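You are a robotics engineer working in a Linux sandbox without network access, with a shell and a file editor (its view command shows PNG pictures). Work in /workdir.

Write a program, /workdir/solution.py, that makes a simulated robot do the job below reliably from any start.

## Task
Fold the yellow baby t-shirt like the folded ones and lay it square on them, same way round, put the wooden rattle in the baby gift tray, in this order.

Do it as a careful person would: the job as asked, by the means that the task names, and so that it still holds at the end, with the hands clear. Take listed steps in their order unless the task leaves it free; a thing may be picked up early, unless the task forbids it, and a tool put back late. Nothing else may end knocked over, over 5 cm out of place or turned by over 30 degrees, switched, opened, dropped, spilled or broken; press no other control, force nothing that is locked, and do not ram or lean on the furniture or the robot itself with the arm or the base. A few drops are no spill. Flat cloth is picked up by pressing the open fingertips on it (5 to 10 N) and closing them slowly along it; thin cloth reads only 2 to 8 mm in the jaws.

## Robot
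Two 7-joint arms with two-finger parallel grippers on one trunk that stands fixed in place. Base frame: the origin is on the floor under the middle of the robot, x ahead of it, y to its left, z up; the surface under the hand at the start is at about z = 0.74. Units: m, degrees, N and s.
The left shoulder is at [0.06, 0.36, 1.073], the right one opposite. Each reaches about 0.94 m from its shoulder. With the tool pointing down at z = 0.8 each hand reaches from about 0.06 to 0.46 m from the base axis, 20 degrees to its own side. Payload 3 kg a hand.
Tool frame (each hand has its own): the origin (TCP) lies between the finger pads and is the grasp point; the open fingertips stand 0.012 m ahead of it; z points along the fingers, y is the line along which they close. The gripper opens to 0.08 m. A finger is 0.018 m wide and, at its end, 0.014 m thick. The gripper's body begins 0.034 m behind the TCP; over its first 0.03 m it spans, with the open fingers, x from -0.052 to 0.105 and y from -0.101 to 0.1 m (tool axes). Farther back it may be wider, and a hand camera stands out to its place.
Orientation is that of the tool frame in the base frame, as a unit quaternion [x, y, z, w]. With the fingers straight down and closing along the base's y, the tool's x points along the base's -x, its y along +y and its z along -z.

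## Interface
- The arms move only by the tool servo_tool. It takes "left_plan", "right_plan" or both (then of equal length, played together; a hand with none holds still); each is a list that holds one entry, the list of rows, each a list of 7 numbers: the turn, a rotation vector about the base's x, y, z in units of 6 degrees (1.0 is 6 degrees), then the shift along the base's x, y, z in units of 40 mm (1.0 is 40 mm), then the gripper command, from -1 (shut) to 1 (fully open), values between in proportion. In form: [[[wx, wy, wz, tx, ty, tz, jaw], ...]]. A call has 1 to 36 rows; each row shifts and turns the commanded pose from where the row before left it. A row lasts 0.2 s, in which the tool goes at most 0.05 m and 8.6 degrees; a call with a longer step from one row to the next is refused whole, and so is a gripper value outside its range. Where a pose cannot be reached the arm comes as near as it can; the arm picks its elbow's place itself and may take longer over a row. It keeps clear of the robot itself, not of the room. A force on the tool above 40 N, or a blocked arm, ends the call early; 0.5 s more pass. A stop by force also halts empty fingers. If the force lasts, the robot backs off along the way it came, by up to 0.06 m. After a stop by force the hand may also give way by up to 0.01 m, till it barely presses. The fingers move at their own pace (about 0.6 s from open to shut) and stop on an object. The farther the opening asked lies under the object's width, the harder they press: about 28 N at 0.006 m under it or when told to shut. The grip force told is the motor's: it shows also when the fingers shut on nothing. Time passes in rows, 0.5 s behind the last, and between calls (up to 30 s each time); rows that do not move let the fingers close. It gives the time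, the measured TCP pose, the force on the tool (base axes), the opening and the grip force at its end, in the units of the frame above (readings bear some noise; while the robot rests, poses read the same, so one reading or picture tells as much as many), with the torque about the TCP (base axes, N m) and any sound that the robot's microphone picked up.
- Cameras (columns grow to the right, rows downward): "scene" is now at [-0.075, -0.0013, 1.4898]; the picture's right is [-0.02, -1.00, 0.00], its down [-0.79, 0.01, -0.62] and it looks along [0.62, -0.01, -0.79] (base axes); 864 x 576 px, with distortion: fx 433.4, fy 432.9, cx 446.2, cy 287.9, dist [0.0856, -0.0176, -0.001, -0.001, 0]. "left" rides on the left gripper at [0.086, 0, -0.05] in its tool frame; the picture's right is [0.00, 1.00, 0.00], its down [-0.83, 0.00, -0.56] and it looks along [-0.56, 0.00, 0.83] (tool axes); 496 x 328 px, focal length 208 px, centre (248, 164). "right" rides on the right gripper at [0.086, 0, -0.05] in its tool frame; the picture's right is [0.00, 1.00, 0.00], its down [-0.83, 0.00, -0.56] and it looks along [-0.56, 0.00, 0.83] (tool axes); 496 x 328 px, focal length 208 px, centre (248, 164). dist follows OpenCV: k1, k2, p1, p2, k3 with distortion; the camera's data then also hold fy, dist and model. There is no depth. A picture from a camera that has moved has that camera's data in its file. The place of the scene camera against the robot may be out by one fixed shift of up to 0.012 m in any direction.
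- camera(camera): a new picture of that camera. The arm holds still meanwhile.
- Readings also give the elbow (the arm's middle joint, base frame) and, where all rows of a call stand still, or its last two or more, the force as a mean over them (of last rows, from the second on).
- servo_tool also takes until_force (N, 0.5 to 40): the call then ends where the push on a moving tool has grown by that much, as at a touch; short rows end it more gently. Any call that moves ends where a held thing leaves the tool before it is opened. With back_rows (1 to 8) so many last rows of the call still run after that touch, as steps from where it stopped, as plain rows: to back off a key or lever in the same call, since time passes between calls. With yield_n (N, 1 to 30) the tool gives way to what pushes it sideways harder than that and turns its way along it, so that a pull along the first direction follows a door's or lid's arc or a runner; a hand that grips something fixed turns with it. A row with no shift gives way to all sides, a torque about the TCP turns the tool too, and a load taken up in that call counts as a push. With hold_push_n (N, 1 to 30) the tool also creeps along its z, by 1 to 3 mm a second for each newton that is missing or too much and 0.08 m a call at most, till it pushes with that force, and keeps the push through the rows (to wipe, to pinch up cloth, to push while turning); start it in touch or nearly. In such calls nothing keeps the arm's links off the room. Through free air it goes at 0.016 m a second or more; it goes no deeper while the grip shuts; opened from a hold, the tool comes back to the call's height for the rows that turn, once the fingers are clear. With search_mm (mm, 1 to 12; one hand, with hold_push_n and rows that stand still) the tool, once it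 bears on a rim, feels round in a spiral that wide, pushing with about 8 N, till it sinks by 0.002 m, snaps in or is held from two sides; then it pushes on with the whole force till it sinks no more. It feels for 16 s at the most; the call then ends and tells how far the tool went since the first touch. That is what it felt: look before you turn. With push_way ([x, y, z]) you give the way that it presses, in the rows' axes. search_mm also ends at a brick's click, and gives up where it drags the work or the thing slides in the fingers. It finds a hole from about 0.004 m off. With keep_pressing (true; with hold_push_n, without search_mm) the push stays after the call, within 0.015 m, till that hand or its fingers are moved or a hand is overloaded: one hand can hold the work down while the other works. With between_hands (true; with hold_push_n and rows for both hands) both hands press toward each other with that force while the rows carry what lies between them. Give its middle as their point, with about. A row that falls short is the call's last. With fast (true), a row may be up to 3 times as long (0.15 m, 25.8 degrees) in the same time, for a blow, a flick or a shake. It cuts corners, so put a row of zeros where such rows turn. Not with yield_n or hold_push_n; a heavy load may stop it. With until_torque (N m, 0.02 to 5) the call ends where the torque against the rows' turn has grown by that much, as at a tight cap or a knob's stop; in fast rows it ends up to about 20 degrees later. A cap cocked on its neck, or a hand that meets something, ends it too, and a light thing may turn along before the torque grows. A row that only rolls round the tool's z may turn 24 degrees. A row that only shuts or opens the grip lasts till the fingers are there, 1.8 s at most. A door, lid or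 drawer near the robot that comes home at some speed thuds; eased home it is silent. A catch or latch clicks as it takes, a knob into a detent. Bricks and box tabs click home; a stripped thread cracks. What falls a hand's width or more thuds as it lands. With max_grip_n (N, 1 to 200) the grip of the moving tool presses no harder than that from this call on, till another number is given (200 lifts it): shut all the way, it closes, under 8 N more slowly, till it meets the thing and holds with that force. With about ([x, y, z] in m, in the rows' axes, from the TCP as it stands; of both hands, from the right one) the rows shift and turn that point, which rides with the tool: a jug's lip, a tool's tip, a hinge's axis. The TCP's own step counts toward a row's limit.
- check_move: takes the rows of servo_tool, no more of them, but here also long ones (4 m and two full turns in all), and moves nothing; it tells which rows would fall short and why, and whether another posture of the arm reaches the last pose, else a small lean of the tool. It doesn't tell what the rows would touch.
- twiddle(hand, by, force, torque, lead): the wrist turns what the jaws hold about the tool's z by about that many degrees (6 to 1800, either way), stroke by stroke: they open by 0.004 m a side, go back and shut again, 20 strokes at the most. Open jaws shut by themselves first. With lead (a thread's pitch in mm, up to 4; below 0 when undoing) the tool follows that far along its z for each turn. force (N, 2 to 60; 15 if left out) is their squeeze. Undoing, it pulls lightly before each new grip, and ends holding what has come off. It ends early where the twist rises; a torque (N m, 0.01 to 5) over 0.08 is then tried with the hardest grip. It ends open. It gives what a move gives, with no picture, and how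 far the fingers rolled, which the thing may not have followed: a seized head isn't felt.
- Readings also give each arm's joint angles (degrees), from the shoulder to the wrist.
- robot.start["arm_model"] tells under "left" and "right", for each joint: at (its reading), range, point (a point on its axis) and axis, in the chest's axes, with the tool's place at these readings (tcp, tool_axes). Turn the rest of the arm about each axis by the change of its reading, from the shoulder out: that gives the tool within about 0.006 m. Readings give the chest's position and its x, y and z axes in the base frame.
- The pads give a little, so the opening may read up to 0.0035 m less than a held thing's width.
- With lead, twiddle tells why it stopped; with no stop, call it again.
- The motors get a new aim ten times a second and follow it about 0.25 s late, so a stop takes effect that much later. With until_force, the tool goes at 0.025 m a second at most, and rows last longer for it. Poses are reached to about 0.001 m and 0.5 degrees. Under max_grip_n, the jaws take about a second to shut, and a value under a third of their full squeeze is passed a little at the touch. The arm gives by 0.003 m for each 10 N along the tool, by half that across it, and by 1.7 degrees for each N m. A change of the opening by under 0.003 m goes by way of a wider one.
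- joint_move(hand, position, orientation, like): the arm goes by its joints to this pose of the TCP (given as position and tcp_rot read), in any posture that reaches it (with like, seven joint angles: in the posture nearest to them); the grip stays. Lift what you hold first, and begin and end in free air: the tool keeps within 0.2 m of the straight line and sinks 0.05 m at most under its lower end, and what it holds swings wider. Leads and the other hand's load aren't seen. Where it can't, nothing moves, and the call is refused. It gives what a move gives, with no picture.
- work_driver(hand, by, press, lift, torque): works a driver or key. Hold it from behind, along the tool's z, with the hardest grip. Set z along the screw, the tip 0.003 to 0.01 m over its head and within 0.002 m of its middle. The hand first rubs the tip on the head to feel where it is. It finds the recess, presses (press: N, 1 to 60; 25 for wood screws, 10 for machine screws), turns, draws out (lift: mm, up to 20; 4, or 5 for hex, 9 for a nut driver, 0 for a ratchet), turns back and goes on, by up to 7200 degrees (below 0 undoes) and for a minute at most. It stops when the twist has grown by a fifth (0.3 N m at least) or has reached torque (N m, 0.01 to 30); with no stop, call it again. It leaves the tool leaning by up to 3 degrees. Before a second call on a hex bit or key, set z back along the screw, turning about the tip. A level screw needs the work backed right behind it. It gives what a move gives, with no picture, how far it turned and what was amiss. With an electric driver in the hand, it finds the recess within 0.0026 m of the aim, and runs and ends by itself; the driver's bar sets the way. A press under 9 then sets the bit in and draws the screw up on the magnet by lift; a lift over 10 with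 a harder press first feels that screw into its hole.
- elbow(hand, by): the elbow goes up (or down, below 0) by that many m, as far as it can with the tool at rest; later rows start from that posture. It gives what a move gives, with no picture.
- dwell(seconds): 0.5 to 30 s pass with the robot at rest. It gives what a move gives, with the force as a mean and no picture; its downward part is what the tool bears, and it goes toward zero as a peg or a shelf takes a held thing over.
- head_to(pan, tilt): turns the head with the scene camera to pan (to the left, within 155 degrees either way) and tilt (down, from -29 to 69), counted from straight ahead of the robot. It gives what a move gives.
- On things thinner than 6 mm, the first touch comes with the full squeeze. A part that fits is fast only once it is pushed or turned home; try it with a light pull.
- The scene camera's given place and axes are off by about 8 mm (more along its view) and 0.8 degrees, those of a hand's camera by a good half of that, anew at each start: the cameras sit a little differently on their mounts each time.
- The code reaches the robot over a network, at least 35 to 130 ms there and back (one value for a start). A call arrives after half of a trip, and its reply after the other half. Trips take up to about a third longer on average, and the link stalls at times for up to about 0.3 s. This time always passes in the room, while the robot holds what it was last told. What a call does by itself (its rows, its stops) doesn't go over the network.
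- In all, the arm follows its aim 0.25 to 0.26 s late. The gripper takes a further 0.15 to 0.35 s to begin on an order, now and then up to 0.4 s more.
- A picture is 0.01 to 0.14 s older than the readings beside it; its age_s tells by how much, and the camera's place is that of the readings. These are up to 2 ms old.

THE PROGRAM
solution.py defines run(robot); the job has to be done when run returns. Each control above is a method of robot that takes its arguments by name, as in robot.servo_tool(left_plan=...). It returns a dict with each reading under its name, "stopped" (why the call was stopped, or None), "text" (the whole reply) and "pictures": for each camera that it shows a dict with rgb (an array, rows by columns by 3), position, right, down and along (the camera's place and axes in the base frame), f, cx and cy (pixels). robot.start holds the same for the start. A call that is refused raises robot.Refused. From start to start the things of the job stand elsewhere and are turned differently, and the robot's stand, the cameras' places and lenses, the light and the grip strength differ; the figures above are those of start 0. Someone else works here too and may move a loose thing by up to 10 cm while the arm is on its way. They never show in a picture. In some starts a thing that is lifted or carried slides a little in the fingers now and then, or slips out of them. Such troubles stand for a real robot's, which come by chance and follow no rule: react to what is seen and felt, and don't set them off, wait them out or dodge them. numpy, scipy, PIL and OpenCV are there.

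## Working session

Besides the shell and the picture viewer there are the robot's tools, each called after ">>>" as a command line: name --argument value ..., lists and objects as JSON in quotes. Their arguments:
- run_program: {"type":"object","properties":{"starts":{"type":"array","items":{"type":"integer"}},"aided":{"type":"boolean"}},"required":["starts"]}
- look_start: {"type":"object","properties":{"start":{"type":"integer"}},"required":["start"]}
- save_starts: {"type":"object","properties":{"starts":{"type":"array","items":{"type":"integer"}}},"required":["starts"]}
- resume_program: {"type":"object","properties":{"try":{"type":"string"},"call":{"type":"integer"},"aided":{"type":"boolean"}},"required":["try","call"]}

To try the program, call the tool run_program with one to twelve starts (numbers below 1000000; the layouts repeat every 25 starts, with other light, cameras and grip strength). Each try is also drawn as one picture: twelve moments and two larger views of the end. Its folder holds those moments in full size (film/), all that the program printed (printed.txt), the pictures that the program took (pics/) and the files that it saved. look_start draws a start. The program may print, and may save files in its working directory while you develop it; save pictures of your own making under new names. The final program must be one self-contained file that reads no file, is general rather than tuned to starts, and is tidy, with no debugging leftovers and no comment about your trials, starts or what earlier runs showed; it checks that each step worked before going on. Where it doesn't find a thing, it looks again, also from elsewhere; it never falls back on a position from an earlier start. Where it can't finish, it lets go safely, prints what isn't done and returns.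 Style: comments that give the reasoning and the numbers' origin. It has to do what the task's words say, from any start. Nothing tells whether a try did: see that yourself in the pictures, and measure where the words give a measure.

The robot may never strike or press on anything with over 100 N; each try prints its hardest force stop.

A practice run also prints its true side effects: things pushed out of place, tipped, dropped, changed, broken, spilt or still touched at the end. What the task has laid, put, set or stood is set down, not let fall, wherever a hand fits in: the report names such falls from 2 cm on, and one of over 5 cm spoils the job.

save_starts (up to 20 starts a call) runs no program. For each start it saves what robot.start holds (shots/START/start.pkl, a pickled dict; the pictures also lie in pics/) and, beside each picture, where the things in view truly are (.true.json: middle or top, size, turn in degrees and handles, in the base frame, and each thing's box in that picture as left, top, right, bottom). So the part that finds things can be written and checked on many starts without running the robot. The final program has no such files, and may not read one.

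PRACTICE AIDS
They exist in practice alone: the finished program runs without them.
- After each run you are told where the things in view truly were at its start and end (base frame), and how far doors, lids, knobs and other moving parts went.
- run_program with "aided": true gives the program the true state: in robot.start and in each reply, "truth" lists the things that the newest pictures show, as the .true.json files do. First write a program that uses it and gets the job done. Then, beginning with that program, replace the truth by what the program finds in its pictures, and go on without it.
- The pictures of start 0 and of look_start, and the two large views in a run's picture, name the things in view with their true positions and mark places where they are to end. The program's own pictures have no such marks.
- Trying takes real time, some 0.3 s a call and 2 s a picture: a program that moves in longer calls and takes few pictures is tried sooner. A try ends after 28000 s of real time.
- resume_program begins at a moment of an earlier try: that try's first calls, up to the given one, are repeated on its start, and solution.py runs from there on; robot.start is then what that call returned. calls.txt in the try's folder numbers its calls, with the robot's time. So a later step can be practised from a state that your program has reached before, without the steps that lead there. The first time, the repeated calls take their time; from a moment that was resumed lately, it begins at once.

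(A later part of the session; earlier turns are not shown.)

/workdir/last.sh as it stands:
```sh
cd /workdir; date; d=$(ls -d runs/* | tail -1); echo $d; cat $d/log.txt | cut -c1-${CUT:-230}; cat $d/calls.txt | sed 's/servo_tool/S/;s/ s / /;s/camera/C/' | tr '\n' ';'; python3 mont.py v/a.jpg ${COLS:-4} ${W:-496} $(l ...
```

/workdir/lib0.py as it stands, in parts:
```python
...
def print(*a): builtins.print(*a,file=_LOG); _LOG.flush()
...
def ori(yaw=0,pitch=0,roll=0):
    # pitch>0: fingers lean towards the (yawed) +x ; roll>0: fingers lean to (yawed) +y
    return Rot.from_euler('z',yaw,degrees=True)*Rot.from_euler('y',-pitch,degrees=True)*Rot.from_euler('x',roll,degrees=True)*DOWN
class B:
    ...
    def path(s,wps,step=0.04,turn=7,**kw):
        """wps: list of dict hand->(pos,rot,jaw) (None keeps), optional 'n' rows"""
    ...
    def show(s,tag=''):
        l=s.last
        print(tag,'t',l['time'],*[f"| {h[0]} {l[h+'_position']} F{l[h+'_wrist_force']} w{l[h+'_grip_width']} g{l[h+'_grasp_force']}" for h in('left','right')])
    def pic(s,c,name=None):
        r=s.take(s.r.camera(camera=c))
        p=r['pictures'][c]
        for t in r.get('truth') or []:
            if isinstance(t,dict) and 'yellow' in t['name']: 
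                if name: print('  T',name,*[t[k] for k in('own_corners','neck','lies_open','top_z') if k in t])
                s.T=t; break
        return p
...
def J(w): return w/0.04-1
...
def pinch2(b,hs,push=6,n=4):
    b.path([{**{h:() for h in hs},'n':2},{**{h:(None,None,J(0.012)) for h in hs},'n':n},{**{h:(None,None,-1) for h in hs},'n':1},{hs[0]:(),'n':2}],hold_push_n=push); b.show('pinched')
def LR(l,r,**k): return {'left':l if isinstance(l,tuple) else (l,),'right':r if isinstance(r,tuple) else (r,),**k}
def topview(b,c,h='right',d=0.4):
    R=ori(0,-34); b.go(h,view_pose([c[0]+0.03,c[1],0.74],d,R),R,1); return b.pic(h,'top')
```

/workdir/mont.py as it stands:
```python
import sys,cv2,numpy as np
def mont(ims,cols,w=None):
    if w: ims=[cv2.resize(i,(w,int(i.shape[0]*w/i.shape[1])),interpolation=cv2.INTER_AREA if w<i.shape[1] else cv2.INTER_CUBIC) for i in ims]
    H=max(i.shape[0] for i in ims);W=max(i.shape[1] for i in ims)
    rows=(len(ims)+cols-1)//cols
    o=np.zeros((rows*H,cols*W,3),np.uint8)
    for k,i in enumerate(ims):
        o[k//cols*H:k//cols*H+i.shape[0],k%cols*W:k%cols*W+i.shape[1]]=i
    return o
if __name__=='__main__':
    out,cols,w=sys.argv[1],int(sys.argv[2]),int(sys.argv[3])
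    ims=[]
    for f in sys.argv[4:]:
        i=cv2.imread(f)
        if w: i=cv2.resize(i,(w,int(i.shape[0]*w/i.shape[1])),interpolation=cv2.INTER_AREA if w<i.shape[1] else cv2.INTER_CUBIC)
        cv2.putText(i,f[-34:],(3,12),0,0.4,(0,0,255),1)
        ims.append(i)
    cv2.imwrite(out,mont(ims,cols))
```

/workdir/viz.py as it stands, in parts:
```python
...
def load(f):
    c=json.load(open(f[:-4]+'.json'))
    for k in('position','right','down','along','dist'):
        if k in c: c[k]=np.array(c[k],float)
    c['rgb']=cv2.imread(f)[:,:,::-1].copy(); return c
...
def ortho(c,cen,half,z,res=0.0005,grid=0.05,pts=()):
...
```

View /workdir/v/a.jpg

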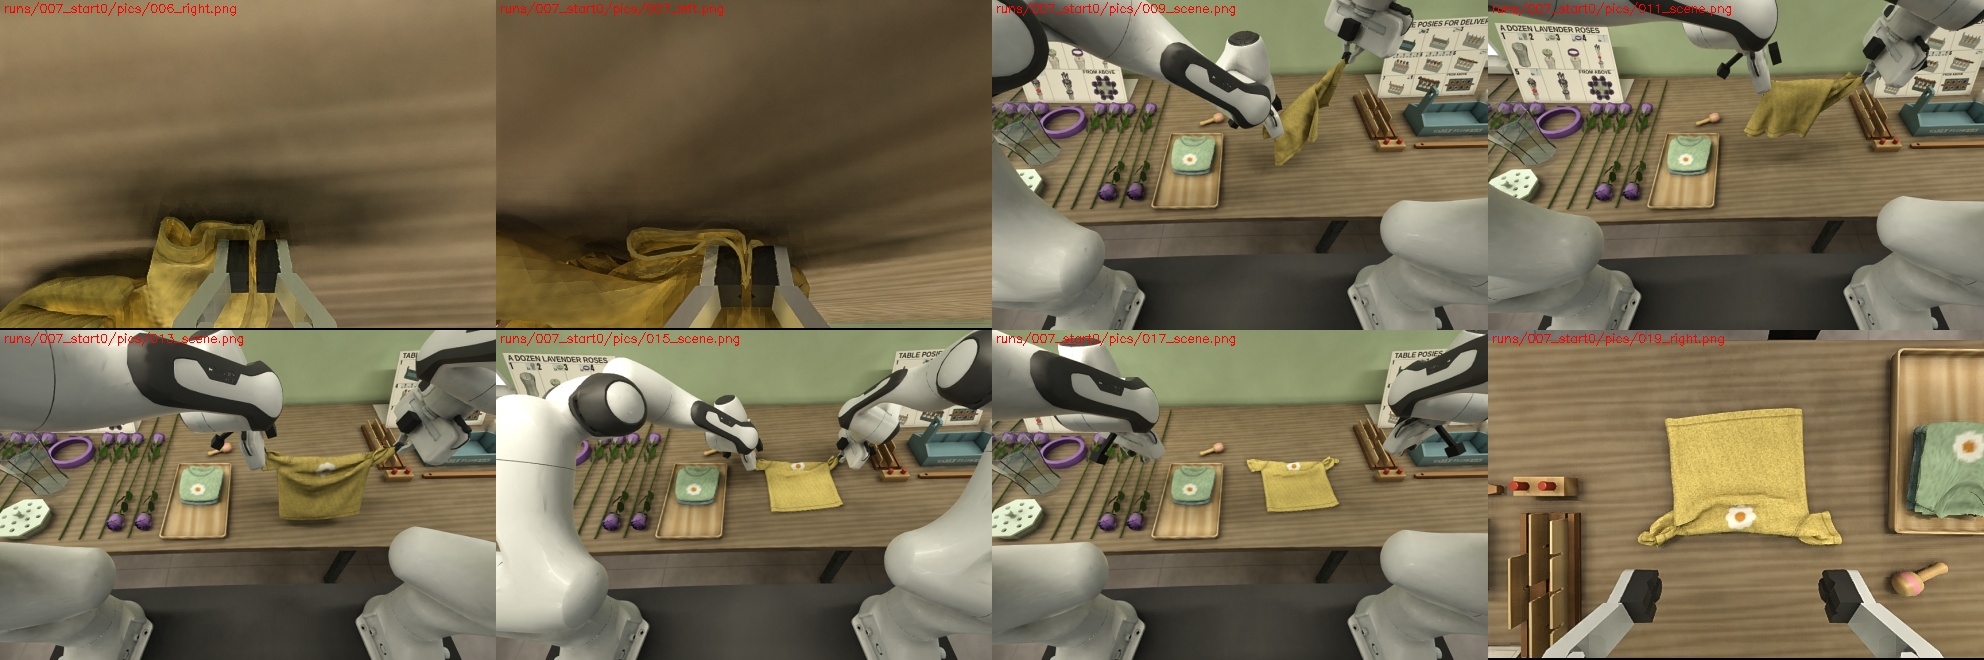

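```bash
cd /workdir; cat > e6.py <<'E'
def run(robot):
    b=B(robot)
    t0=time.time()
    RL=ori(-85,10); RR=ori(95,10)
    L=np.array([0.417+0.012,-0.077-0.018,0]); R=np.array([0.439+0.010,-0.338+0.02,0])
    b.path([LR((L+[0,0.1,0.9],RL,J(0.04)),(R+[0,-0.05,0.9],RR,J(0.04))),LR(L+Z*0.8,R+Z*0.8),LR(L+Z*0.775,R+Z*0.775,step=0.015)]); b.show('above')
    b.path([LR(L+Z*0.763,R+Z*0.763)]); b.show('low'); b.pic('right'); b.pic('left')
    pinch2(b,['left','right']); b.pic('right'); b.pic('left')
    yl,yr=-0.095,-0.315
    W=lambda x,z,st=0.03:LR(([x,yl,z],ori(-90,10)),([x,yr,z],ori(90,10)),step=st)
    b.path([W(0.44,0.8,0.02),W(0.5,1.0),W(0.45,1.13),W(0.36,1.11)]); b.show('lift');b.pic('scene','a')
    b.path([W(0.36,1.07),W(0.42,1.01),W(0.65,0.80),W(0.70,0.768,0.02)]); b.show('laid'); b.pic('scene','d')
    b.path([LR((None,None,J(0.04)),(None,None,J(0.04))),LR([0.72,-0.05,0.85],[0.72,-0.36,0.85]),{'left':([0.45,0.3,1.0],ori(-30)),'right':([0.45,-0.45,1.0],ori(30))}]);b.pic('scene')
    topview(b,[0.55,-0.2])
    print(time.time()-t0)
E
cat lib0.py e6.py > solution.py
```

```text
(no output)
```

>>> resume_program --try "runs/007_start0" --call 17 --aided true

```text
start 0: the program ran to its end; ended at 62 s after 15 calls; force stops 0; side effects: none; picture: runs/008_start0/film.png
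truly, at the start (base frame, m): yellow baby t-shirt middle [0.489, -0.143, 0.761], its own corners (two of the hem, then the upper outer ends) [[0.415, -0.211, 0.742], [0.467, -0.204, 0.761], [0.567, -0.237, 0.743], [0.467, -0.045, 0.741]], the middle of its top edge [0.569, -0.186, 0.748], 26% lying open; wooden rattle middle [0.734, 0.141, 0.76], turned -70.0 degrees; tray top [0.482, 0.197, 0.745], turned -91.0 degrees; folded baby t-shirt middle [0.537, 0.195, 0.775], turned -90.0 degrees; long lavender rose middle [0.696, 0.368, 0.754], turned 180.0 degrees; folded baby t-shirt middle [0.537, 0.194, 0.755], turned -91.0 degrees; short lavender rose middle [0.574, 0.412, 0.754], turned 0.0 degrees; long lavender rose middle [0.696, 0.457, 0.754], turned 180.0 degrees; baby gift tray middle [0.482, 0.197, 0.751], turned -91.0 degrees; handle peg middle [0.565, -0.531, 0.771], turned -90.0 degrees; short lavender rose middle [0.574, 0.502, 0.754], turned 0.0 degrees; peg block middle [0.565, -0.555, 0.757], turned -90.0 degrees; handle peg middle [0.565, -0.579, 0.771], turned -90.0 degrees; short divider middle [0.675, -0.555, 0.768], turned 0.0 degrees; long divider middle [0.75, -0.519, 0.768], turned 0.0 degrees; short lavender rose middle [0.575, 0.562, 0.754], turned 0.0 degrees
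truly, at the end (base frame, m): yellow baby t-shirt middle [0.54, -0.211, 0.746], its own corners (two of the hem, then the upper outer ends) [[0.698, -0.086, 0.766], [0.704, -0.325, 0.759], [0.47, -0.355, 0.741], [0.435, -0.078, 0.758]], the middle of its top edge [0.384, -0.215, 0.749], 88% lying open; wooden rattle middle [0.734, 0.141, 0.76], turned -70.0 degrees; tray top [0.482, 0.197, 0.745], turned -91.0 degrees; folded baby t-shirt middle [0.537, 0.195, 0.775], turned -90.0 degrees; long lavender rose middle [0.696, 0.368, 0.754], turned 180.0 degrees; baby gift tray middle [0.482, 0.197, 0.751], turned -91.0 degrees; folded baby t-shirt middle [0.537, 0.194, 0.755], turned -91.0 degrees; long lavender rose middle [0.696, 0.457, 0.754], turned 180.0 degrees; short lavender rose middle [0.574, 0.412, 0.754], turned 0.0 degrees; short lavender rose middle [0.574, 0.502, 0.754], turned 0.0 degrees; short lavender rose middle [0.575, 0.562, 0.754], turned 0.0 degrees; handle peg middle [0.565, -0.531, 0.771], turned -90.0 degrees; long divider middle [0.75, -0.519, 0.768], turned 0.0 degrees
```

```bash
bash /workdir/last.sh 1
```

```text
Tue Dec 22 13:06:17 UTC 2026
runs/008_start0
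above t 35.5 | l [0.4314, -0.0936, 0.7778] F[0.0, -0.8, -0.3] w0.0398 g0.1 | r [0.4498, -0.3168, 0.7754] F[1.1, 0.1, -0.1] w0.0399 g0.1
low t 36.3 | l [0.4282, -0.0954, 0.7642] F[0.5, 0.2, -0.3] w0.0398 g0.0 | r [0.448, -0.3174, 0.7622] F[-0.8, -0.1, 0.0] w0.0399 g0.1
pinched t 44.5 | l [0.4292, -0.0981, 0.7556] F[0.7, 0.3, 6.5] w0.0028 g3.7 | r [0.4487, -0.3163, 0.7556] F[-1.8, -1.1, 9.8] w0.0028 g9.8
lift t 49.1 | l [0.3589, -0.0938, 1.109] F[0.6, -0.4, -0.2] w0.0029 g2.7 | r [0.36, -0.3161, 1.1064] F[0.8, 0.2, -1.1] w0.0028 g9.8
  T a [[0.348, -0.082, 1.099], [0.36, -0.329, 1.101], [0.385, -0.351, 0.821], [0.32, -0.072, 0.826]] [0.314, -0.218, 0.772] 0.17 1.106
laid t 53.6 | l [0.6988, -0.0959, 0.7677] F[0.0, 0.2, -0.2] w0.0028 g3.4 | r [0.6992, -0.3137, 0.7693] F[-0.5, 0.0, 0.9] w0.0028 g9.2
  T d [[0.689, -0.082, 0.757], [0.699, -0.327, 0.763], [0.47, -0.355, 0.741], [0.435, -0.078, 0.758]] [0.384, -0.215, 0.749] 0.83 0.769
  T top [[0.698, -0.086, 0.766], [0.704, -0.325, 0.759], [0.47, -0.355, 0.741], [0.435, -0.078, 0.758]] [0.384, -0.215, 0.749] 0.88 0.769
87.868896484375
1 6.4 S;2 7.2 S;3 11.8 S;4 11.9 C;5 12.0 C;6 15.9 S;7 16.0 C;8 18.0 S;9 18.1 C;10 19.7 S;11 19.8 C;12 23.7 S;13 23.8 C;14 27.9 S;15 28.0 C;16 30.6 S;17 30.7 C;18 35.5 S;19 36.3 S;20 36.4 C;21 36.5 C;22 44.5 S;23 44.6 C;24 44.7 C;25 49.1 S;26 49.2 C;27 53.6 S;28 53.7 C;29 58.4 S;30 58.5 C;31 61.5 S;32 61.6 C;
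```

View /workdir/v/a.jpg

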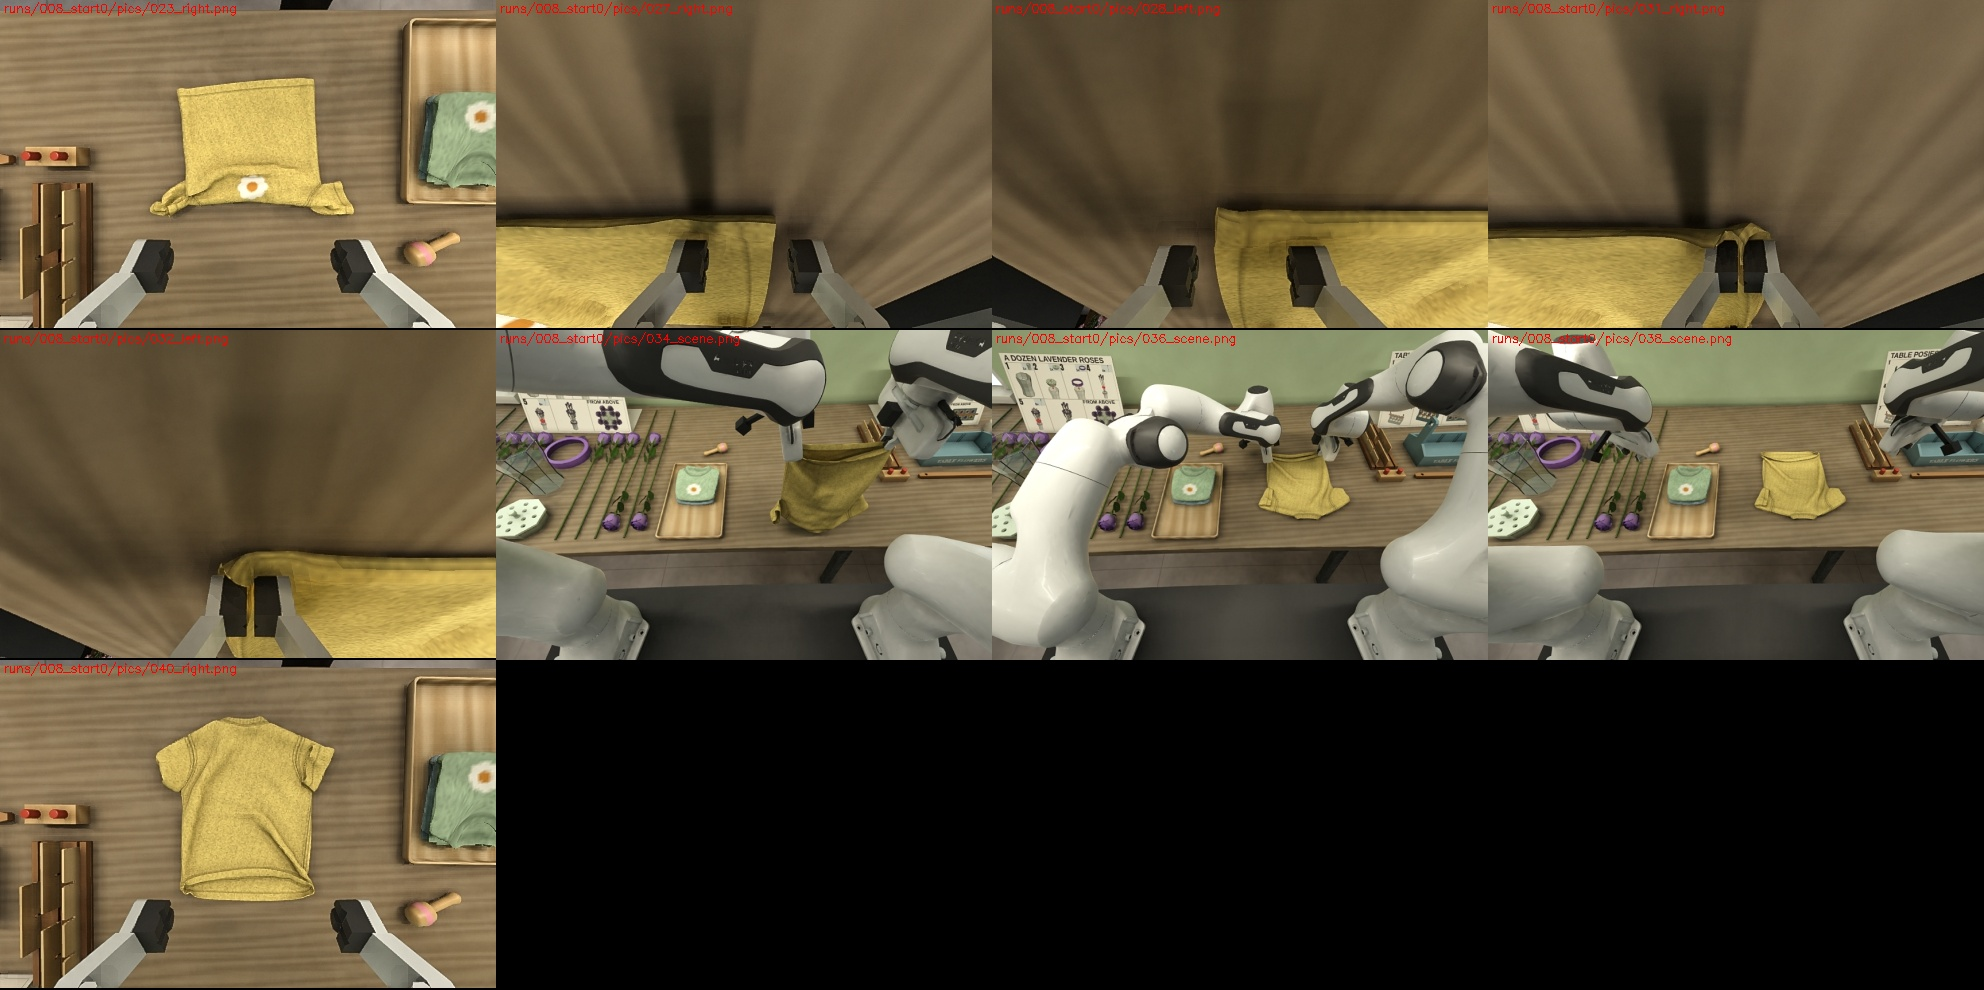

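```bash
cd /workdir; python3 -c "
from viz import *
P=[[0.698, -0.086, 0.766], [0.704, -0.325, 0.759], [0.47, -0.355, 0.741], [0.435, -0.078, 0.758],[0.384, -0.215, 0.749]]
ims=[ortho(load(f'runs/008_start0/pics/{n}_right.png'),(0.55,-0.21),(0.2,0.22),0.745,0.0005,0.05,p) for n,p in (('023',[]),('040',P))]
cv2.imwrite('v/a.jpg',mont(ims,2))
"
```

```text
(no output)
```

View /workdir/v/a.jpg

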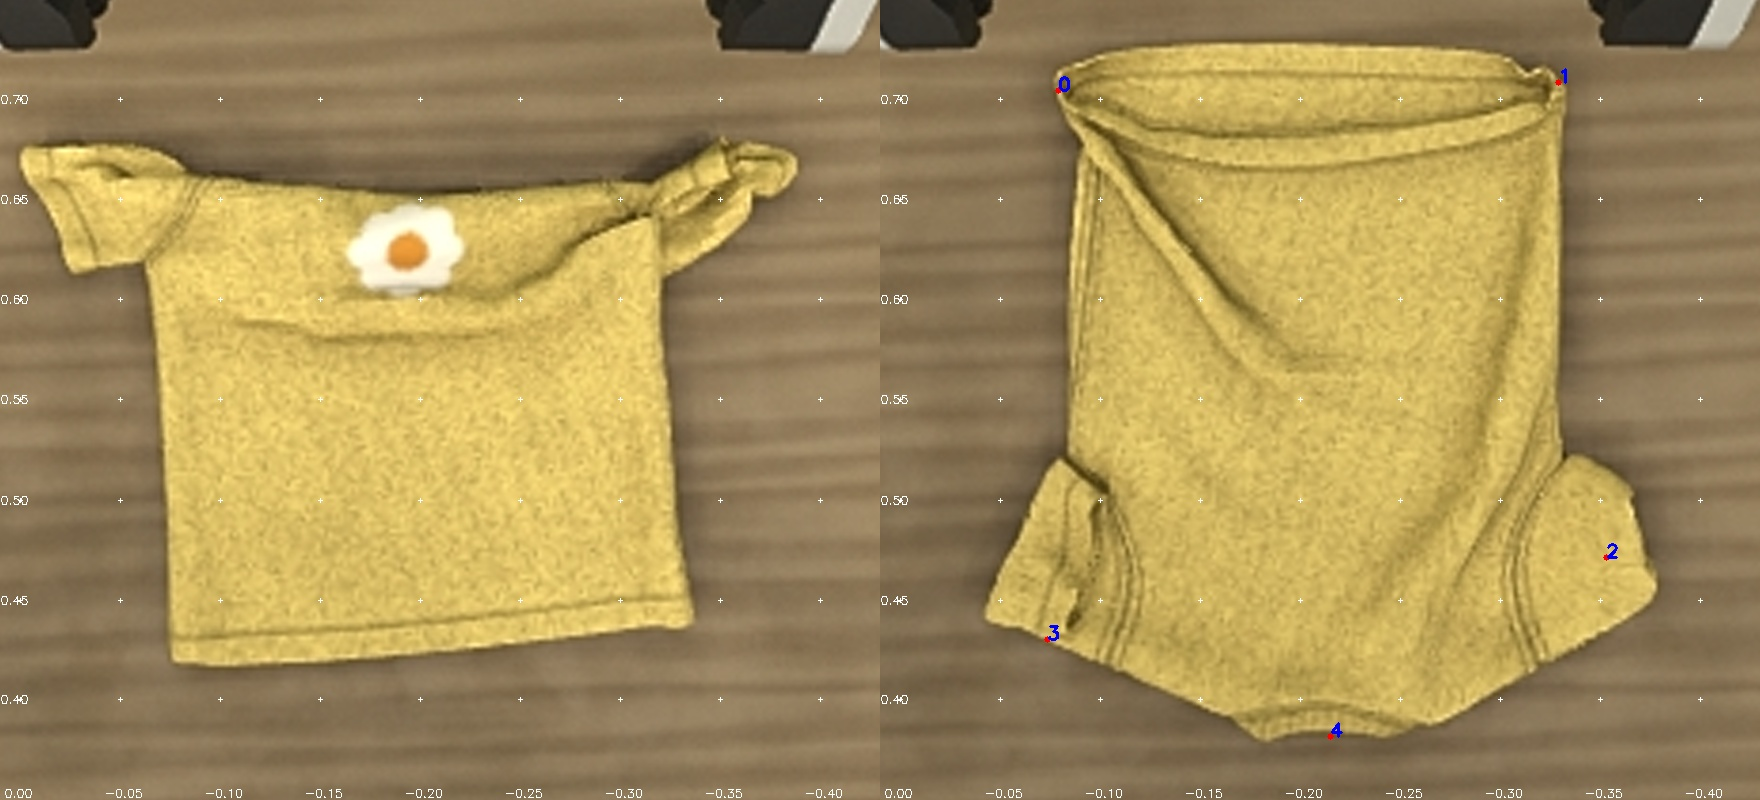

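```bash
cd /workdir; cat > e7.py <<'E'
def run(robot):
    b=B(robot)
    t0=time.time()
    RL=ori(-135,0); RR=ori(150,0)
    L=np.array([0.417+0.010,-0.077-0.008,0]); R=np.array([0.439+0.014,-0.338+0.008,0])
    b.path([LR((L+[0,0.1,0.9],RL,J(0.04)),(R+[0,-0.05,0.9],RR,J(0.04))),LR(L+Z*0.8,R+Z*0.8),LR(L+Z*0.775,R+Z*0.775,step=0.015)]); b.show('above')
    b.path([LR(L+Z*0.763,R+Z*0.763)]); b.show('low'); b.pic('right'); b.pic('left')
    b.path([{'left':(),'n':2},{'left':(None,None,-1),'n':1},{'left':(),'n':2}],hold_push_n=9); b.show('pinched')
    b.path([{'right':(),'n':2},{'right':(None,None,-1),'n':3},{'right':(),'n':2}],hold_push_n=9); b.show('pinched')
    b.pic('right'); b.pic('left')
    yl,yr=-0.09,-0.325
    W=lambda x,z,st=0.03,roll=0:LR(([x,yl,z],ori(-90,25,-roll)),([x,yr,z],ori(90,25,roll)),step=st)
    b.path([W(0.44,0.82,0.02),W(0.5,1.0),W(0.45,1.13),W(0.36,1.12)],max_grip_n=60); b.show('lift');b.pic('scene','a');b.pic('right'); b.pic('left')
    b.path([W(0.36,1.07),W(0.42,1.01),W(0.65,0.80,roll=10),W(0.69,0.772,0.02,roll=20)]); b.show('laid'); b.pic('scene','d')
    b.path([LR((None,None,J(0.03)),(None,None,J(0.03))),LR([0.71,-0.07,0.79],[0.71,-0.345,0.79]),LR([0.71,-0.05,0.85],[0.71,-0.36,0.85]),{'left':([0.45,0.3,1.0],ori(-30)),'right':([0.45,-0.45,1.0],ori(30))}]);b.pic('scene')
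    topview(b,[0.55,-0.2])
    print(time.time()-t0)
E
cat lib0.py e7.py > solution.py
```

```text
(no output)
```

>>> resume_program --try "runs/007_start0" --call 17 --aided true

```text
start 0: the program ran to its end; ended at 62 s after 18 calls; force stops 0; side effects: none; picture: runs/009_start0/film.png
truly, at the start (base frame, m): yellow baby t-shirt middle [0.489, -0.143, 0.761], its own corners (two of the hem, then the upper outer ends) [[0.415, -0.211, 0.742], [0.467, -0.204, 0.761], [0.567, -0.237, 0.743], [0.467, -0.045, 0.741]], the middle of its top edge [0.569, -0.186, 0.748], 26% lying open; wooden rattle middle [0.734, 0.141, 0.76], turned -70.0 degrees; tray top [0.482, 0.197, 0.745], turned -91.0 degrees; folded baby t-shirt middle [0.537, 0.195, 0.775], turned -90.0 degrees; long lavender rose middle [0.696, 0.368, 0.754], turned 180.0 degrees; folded baby t-shirt middle [0.537, 0.194, 0.755], turned -91.0 degrees; short lavender rose middle [0.574, 0.412, 0.754], turned 0.0 degrees; long lavender rose middle [0.696, 0.457, 0.754], turned 180.0 degrees; baby gift tray middle [0.482, 0.197, 0.751], turned -91.0 degrees; handle peg middle [0.565, -0.531, 0.771], turned -90.0 degrees; short lavender rose middle [0.574, 0.502, 0.754], turned 0.0 degrees; peg block middle [0.565, -0.555, 0.757], turned -90.0 degrees; handle peg middle [0.565, -0.579, 0.771], turned -90.0 degrees; short divider middle [0.675, -0.555, 0.768], turned 0.0 degrees; long divider middle [0.75, -0.519, 0.768], turned 0.0 degrees; short lavender rose middle [0.575, 0.562, 0.754], turned 0.0 degrees
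truly, at the end (base frame, m): yellow baby t-shirt middle [0.535, -0.202, 0.744], its own corners (two of the hem, then the upper outer ends) [[0.672, -0.08, 0.761], [0.661, -0.302, 0.769], [0.457, -0.401, 0.743], [0.448, -0.009, 0.748]], the middle of its top edge [0.38, -0.21, 0.742], 89% lying open; wooden rattle middle [0.734, 0.141, 0.76], turned -70.0 degrees; tray top [0.482, 0.197, 0.745], turned -91.0 degrees; folded baby t-shirt middle [0.537, 0.195, 0.775], turned -90.0 degrees; long lavender rose middle [0.696, 0.368, 0.754], turned 180.0 degrees; baby gift tray middle [0.482, 0.197, 0.751], turned -91.0 degrees; folded baby t-shirt middle [0.537, 0.194, 0.755], turned -91.0 degrees; long lavender rose middle [0.696, 0.457, 0.754], turned 180.0 degrees; short lavender rose middle [0.574, 0.412, 0.754], turned 0.0 degrees; short lavender rose middle [0.574, 0.502, 0.754], turned 0.0 degrees; short lavender rose middle [0.575, 0.562, 0.754], turned 0.0 degrees; handle peg middle [0.565, -0.531, 0.771], turned -90.0 degrees; long divider middle [0.75, -0.519, 0.768], turned 0.0 degrees
```

```bash
bash /workdir/last.sh 2
```

```text
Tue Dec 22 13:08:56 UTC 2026
runs/009_start0
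above t 36.9 | l [0.4274, -0.0855, 0.7802] F[-0.9, 0.5, -1.0] w0.0396 g0.0 | r [0.4542, -0.3314, 0.7739] F[0.4, 0.0, 0.4] w0.0403 g0.0
low t 37.7 | l [0.4272, -0.0862, 0.7629] F[-0.1, -0.4, 0.8] w0.0396 g0.1 | r [0.4535, -0.33, 0.7634] F[0.6, 0.0, 0.1] w0.0403 g0.1
pinched t 40.3 | l [0.4279, -0.0874, 0.7545] F[0.0, 0.2, 8.7] w0.0026 g28.2 | r [0.453, -0.3297, 0.7631] F[0.5, 0.4, 0.0] w0.0403 g0.0
pinched t 43.3 | l [0.4278, -0.0874, 0.7545] F[1.1, 0.3, 8.2] w0.0026 g28.1 | r [0.4539, -0.3299, 0.7548] F[-0.2, 1.3, 10.8] w0.0017 g27.7
lift t 49.4 | l [0.3596, -0.087, 1.1158] F[0.8, -0.4, 0.3] w0.0026 g28.4 | r [0.3569, -0.3253, 1.1146] F[0.6, -0.8, -0.3] w0.0017 g27.9
  T a [[0.358, -0.095, 1.104], [0.347, -0.305, 1.118], [0.309, -0.351, 0.845], [0.323, -0.057, 0.842]] [0.325, -0.21, 0.792] 0.18 1.126
laid t 54.4 | l [0.6896, -0.0925, 0.7726] F[0.3, 0.9, -1.1] w0.0026 g27.9 | r [0.6941, -0.3239, 0.7734] F[-0.8, -0.6, 0.0] w0.0017 g27.5
  T d [[0.684, -0.1, 0.761], [0.684, -0.307, 0.78], [0.457, -0.401, 0.743], [0.448, -0.009, 0.748]] [0.38, -0.21, 0.742] 0.89 0.785
  T top [[0.672, -0.08, 0.761], [0.661, -0.302, 0.769], [0.457, -0.401, 0.743], [0.448, -0.009, 0.748]] [0.38, -0.21, 0.742] 0.89 0.772
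89.25628590583801
1 6.4 S;2 7.2 S;3 11.8 S;4 11.9 C;5 12.0 C;6 15.9 S;7 16.0 C;8 18.0 S;9 18.1 C;10 19.7 S;11 19.8 C;12 23.7 S;13 23.8 C;14 27.9 S;15 28.0 C;16 30.6 S;17 30.7 C;18 36.9 S;19 37.7 S;20 37.8 C;21 37.9 C;22 40.3 S;23 43.3 S;24 43.4 C;25 43.5 C;26 49.4 S;27 49.5 C;28 49.6 C;29 49.7 C;30 54.4 S;31 54.5 C;32 59.8 S;33 59.9 C;34 62.3 S;35 62.4 C;
```

View /workdir/v/a.jpg

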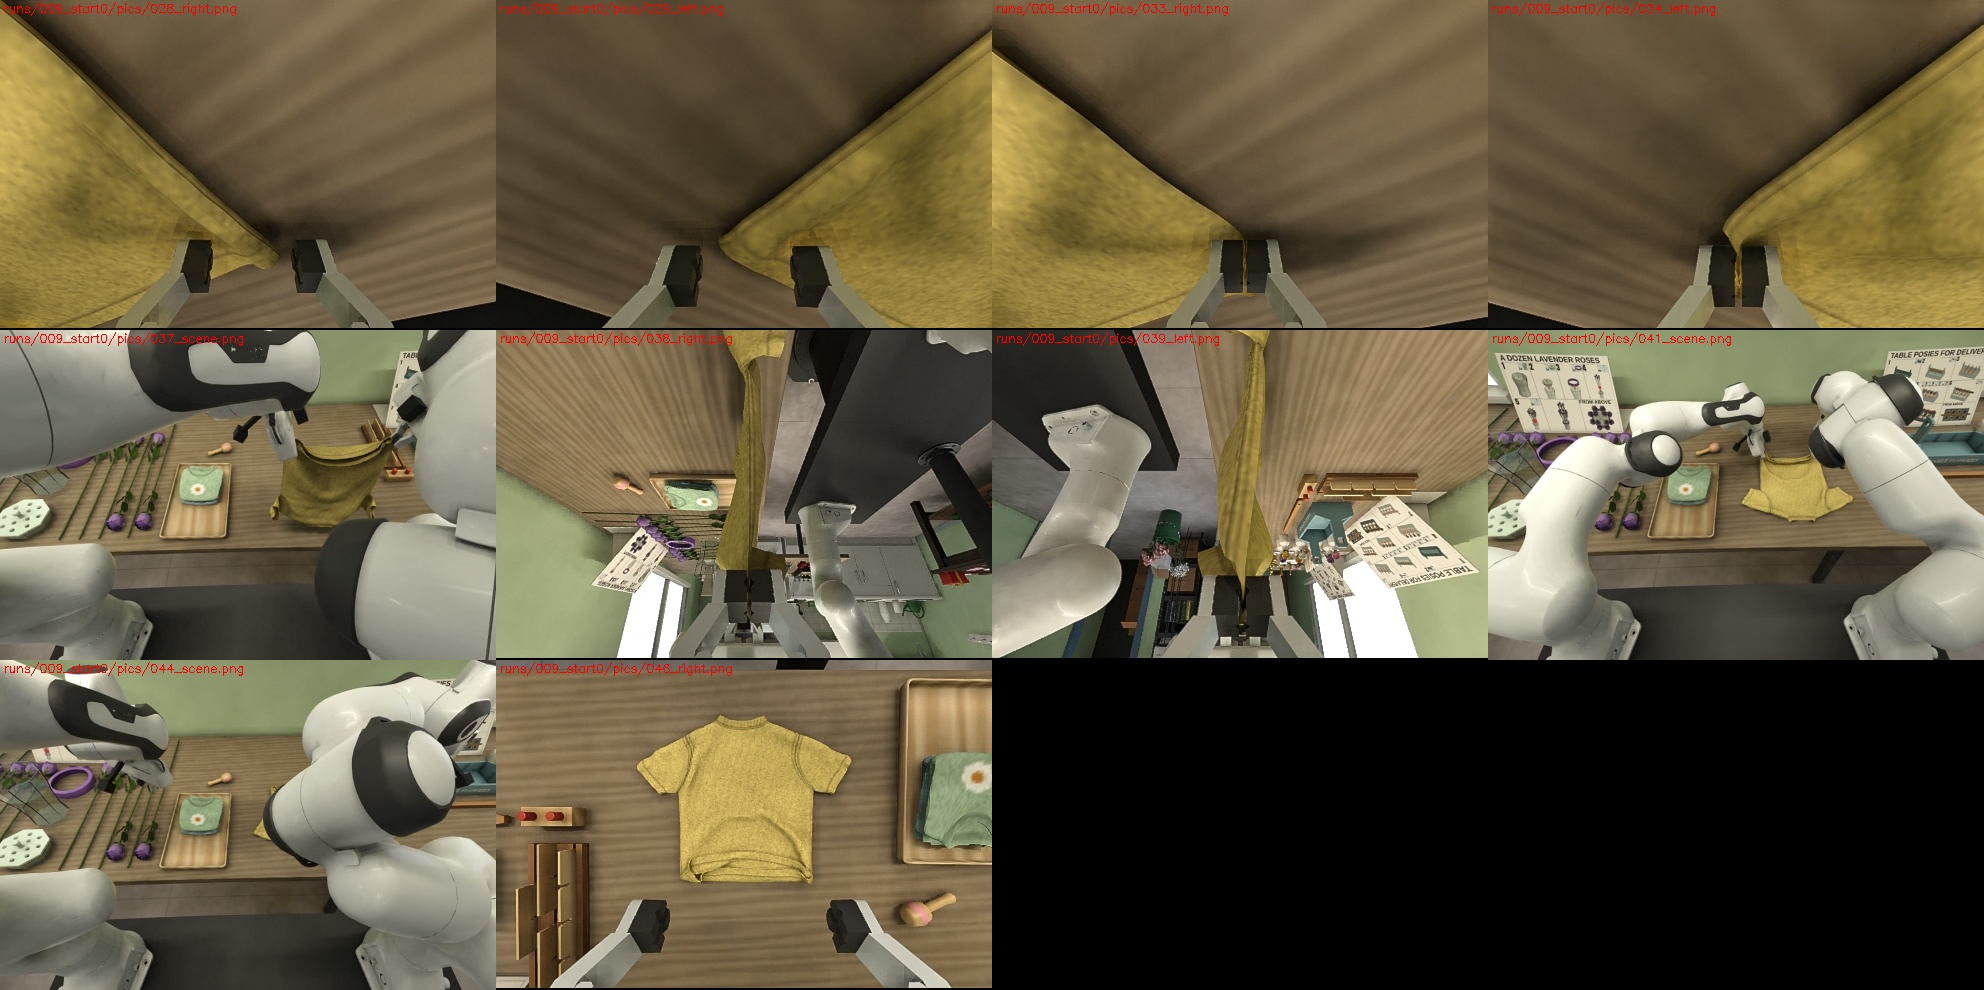

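```bash
cd /workdir; cat >> lib0.py <<'E'
def pinch3(b,hs,push=8):
    b.path([{**{h:() for h in hs},'n':2},{**{h:(None,None,-1) for h in hs},'n':1},{hs[0]:(),'n':2}],hold_push_n=push); b.show('pinched')
def grab(b,G,w=0.04,z=0.763,push=8,pics=True):
    G={h:(np.array([p[0],p[1],0.]),R) for h,(p,R) in G.items()}
    b.path([{h:(p+Z*0.86,R,J(w)) for h,(p,R) in G.items()},{h:(p+Z*0.8,) for h,(p,R) in G.items()},{**{h:(p+Z*(z+0.012),) for h,(p,R) in G.items()},'step':0.015}])
    b.path([{h:(p+Z*z,R) for h,(p,R) in G.items()}]); b.show('low')
    pinch3(b,list(G),push)
    if pics:
        for h in G: b.pic(h)
def park(b):
    b.path([{'left':([0.45,0.3,1.0],ori(0)),'right':([0.45,-0.5,1.0],ori(0))}]); print(b.last['left_joint angles'],b.last['right_joint angles'])
E
cat > e8.py <<'E'
def run(robot):
    b=B(robot)
    t0=time.time()
    grab(b,{'left':([0.458,-0.066],ori(-30,12)),'right':([0.563,-0.222],ori(-10,-10))},pics=False)
    b.path([LR(([0.46,-0.05,0.82],),([0.57,-0.25,0.85],),step=0.02),
      LR(([0.50,-0.06,0.97],ori(-30,0)),([0.58,-0.28,1.13],ori(0)),step=0.03),
      LR(([0.55,-0.06,1.1],ori(-30,0)),([0.58,-0.33,1.1],ori(0)),step=0.03),
      LR([0.62,-0.025,1.05],[0.62,-0.375,1.05],step=0.03)]); b.show('lift');b.pic('scene','c')
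    yl,yr=0.035,-0.325
    W=lambda x,z,st=0.03:LR([x,yl,z],[x,yr,z],step=st)
    b.path([W(0.66,1.03),W(0.62,0.98),W(0.42,0.80),W(0.39,0.77,0.02)]); b.show('laid')
    b.path([LR((None,None,J(0.04)),(None,None,J(0.04))),W(0.39,0.87)]); park(b); b.pic('scene','e')
    c=np.array(b.T['own_corners'])[:2,:2]; L,R=c
    v=(L-R)/np.linalg.norm(L-R); u=np.array([v[1],-v[0]]); a=np.degrees(np.arctan2(u[1],u[0]))
    grab(b,{'left':(L-v*0.008-u*0.011,ori(a,8,-4)),'right':(R+v*0.008-u*0.011,ori(a,8,4))})
    yl,yr=-0.015,-0.275
    W=lambda x,z,st=0.03,p=8:LR(([x,yl,z],ori(0,p,-8)),([x,yr,z],ori(0,p,8)),step=st)
    b.path([W(0.63,0.8,0.02),W(0.5,1.0),W(0.42,1.13),W(0.34,1.12)]); b.show('lift');b.pic('scene','a')
    b.path([W(0.33,1.08),W(0.38,1.02),W(0.62,0.80),W(0.68,0.765,0.02)]); b.show('laid'); b.pic('scene','d');b.pic('left');b.pic('right')
    b.path([LR((None,None,J(0.03)),(None,None,J(0.03))),W(0.68,0.87)]); park(b)
    topview(b,[0.5,-0.15])
    print(time.time()-t0)
E
cat lib0.py e8.py > solution.py
```

```text
(no output)
```

>>> run_program --starts '[0]' --aided true

```text
start 0: the program ran to its end; ended at 48 s after 24 calls; force stops 0; side effects: none; picture: runs/010_start0/film.png
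truly, at the start (base frame, m): yellow baby t-shirt middle [0.489, -0.143, 0.761], its own corners (two of the hem, then the upper outer ends) [[0.415, -0.211, 0.742], [0.467, -0.204, 0.761], [0.567, -0.237, 0.743], [0.467, -0.045, 0.741]], the middle of its top edge [0.569, -0.186, 0.748], 26% lying open; wooden rattle middle [0.734, 0.141, 0.76], turned -70.0 degrees; tray top [0.482, 0.197, 0.745], turned -91.0 degrees; folded baby t-shirt middle [0.537, 0.195, 0.775], turned -90.0 degrees; long lavender rose middle [0.696, 0.368, 0.754], turned 180.0 degrees; folded baby t-shirt middle [0.537, 0.194, 0.755], turned -91.0 degrees; short lavender rose middle [0.574, 0.412, 0.754], turned 0.0 degrees; long lavender rose middle [0.696, 0.457, 0.754], turned 180.0 degrees; baby gift tray middle [0.482, 0.197, 0.751], turned -91.0 degrees; handle peg middle [0.565, -0.531, 0.771], turned -90.0 degrees; short lavender rose middle [0.574, 0.502, 0.754], turned 0.0 degrees; peg block middle [0.565, -0.555, 0.757], turned -90.0 degrees; handle peg middle [0.565, -0.579, 0.771], turned -90.0 degrees; short divider middle [0.675, -0.555, 0.768], turned 0.0 degrees; long divider middle [0.75, -0.519, 0.768], turned 0.0 degrees; short lavender rose middle [0.575, 0.562, 0.754], turned 0.0 degrees
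truly, at the end (base frame, m): yellow baby t-shirt middle [0.521, -0.147, 0.746], its own corners (two of the hem, then the upper outer ends) [[0.687, -0.004, 0.748], [0.7, -0.247, 0.747], [0.455, -0.273, 0.741], [0.47, -0.013, 0.741]], the middle of its top edge [0.368, -0.165, 0.742], 86% lying open; wooden rattle middle [0.734, 0.141, 0.76], turned -70.0 degrees; tray top [0.482, 0.197, 0.745], turned -91.0 degrees; folded baby t-shirt middle [0.537, 0.195, 0.775], turned -90.0 degrees; long lavender rose middle [0.696, 0.368, 0.754], turned 180.0 degrees; baby gift tray middle [0.482, 0.197, 0.751], turned -91.0 degrees; folded baby t-shirt middle [0.537, 0.194, 0.755], turned -91.0 degrees; long lavender rose middle [0.696, 0.457, 0.754], turned 180.0 degrees; short lavender rose middle [0.574, 0.412, 0.754], turned 0.0 degrees; short lavender rose middle [0.574, 0.502, 0.754], turned 0.0 degrees; short lavender rose middle [0.575, 0.562, 0.754], turned 0.0 degrees
```

```bash
bash /workdir/last.sh
```

```text
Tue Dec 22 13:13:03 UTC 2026
runs/010_start0
low t 4.4 | l [0.4588, -0.0665, 0.7622] F[0.4, -1.0, 0.7] w0.0401 g0.1 | r [0.5619, -0.2222, 0.7635] F[1.1, -0.3, 0.8] w0.0401 g0.0
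pinched t 8.4 | l [0.4601, -0.0694, 0.7557] F[-0.4, -1.6, 8.8] w0.0037 g28.0 | r [0.5609, -0.222, 0.7566] F[0.2, -0.9, 6.9] w0.0033 g27.8
lift t 13.9 | l [0.6197, -0.0226, 1.048] F[0.5, -1.2, -0.9] w0.0033 g27.9 | r [0.6186, -0.3756, 1.0457] F[0.2, 0.5, -0.8] w0.0033 g28.0
  T c [[0.629, -0.092, 0.795], [0.593, -0.341, 0.815], [0.631, -0.376, 1.031], [0.616, -0.013, 1.03]] [0.642, -0.215, 0.959] 0.22 1.051
laid t 18.3 | l [0.389, 0.0348, 0.7684] F[0.0, -0.7, -0.1] w0.0035 g28.5 | r [0.3903, -0.3256, 0.7703] F[0.5, 0.2, -0.1] w0.0033 g27.9
[4.2, -21.4, 4.8, 152.4, 2.1, 48.8, 7.1] [-8.0, -17.5, -12.3, 148.8, -5.1, 48.4, -16.3]
  T e [[0.594, -0.05, 0.749], [0.561, -0.297, 0.742], [0.409, -0.33, 0.759], [0.398, 0.033, 0.741]] [0.453, -0.175, 0.746] 0.65 0.775
low t 27.3 | l [0.5821, -0.0563, 0.7636] F[0.8, 0.6, -0.5] w0.0404 g0.0 | r [0.5521, -0.2864, 0.764] F[-0.9, -0.5, 1.1] w0.0404 g0.0
pinched t 29.9 | l [0.5836, -0.0579, 0.7555] F[-1.0, 0.7, 7.9] w0.0024 g27.3 | r [0.5534, -0.2864, 0.7558] F[-2.5, -0.1, 7.4] w0.0029 g28.0
lift t 35.1 | l [0.3424, -0.0157, 1.1149] F[0.9, -3.9, -1.0] w0.0024 g28.2 | r [0.3427, -0.2741, 1.1164] F[0.9, 4.7, -1.1] w0.0029 g27.7
  T a [[0.353, -0.017, 1.107], [0.353, -0.273, 1.101], [0.311, -0.295, 0.861], [0.315, -0.009, 0.846]] [0.271, -0.173, 0.818] 0.29 1.116
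laid t 39.8 | l [0.6783, -0.0145, 0.7659] F[0.0, -4.8, -0.3] w0.0024 g27.7 | r [0.677, -0.273, 0.7657] F[0.4, 4.7, -0.3] w0.0029 g27.8
  T d [[0.689, -0.015, 0.758], [0.688, -0.272, 0.75], [0.45, -0.274, 0.741], [0.471, -0.014, 0.741]] [0.367, -0.163, 0.742] 0.86 0.772
[-1.6, -21.7, 11.1, 151.9, 5.4, 49.5, 5.1] [-17.5, -17.4, -2.1, 149.2, -0.7, 47.9, -19.2]
  T top [[0.687, -0.004, 0.748], [0.7, -0.247, 0.747], [0.455, -0.273, 0.741], [0.47, -0.013, 0.741]] [0.368, -0.165, 0.742] 0.86 0.772
170.63608837127686
1 3.6 S;2 4.4 S;3 8.4 S;4 13.9 S;5 14.1 C;6 18.3 S;7 20.5 S;8 22.8 S;9 22.9 C;10 26.5 S;11 27.3 S;12 29.9 S;13 30.0 C;14 30.1 C;15 35.1 S;16 35.2 C;17 39.8 S;18 39.9 C;19 40.0 C;20 40.1 C;21 42.6 S;22 45.4 S;23 48.0 S;24 48.1 C;
```

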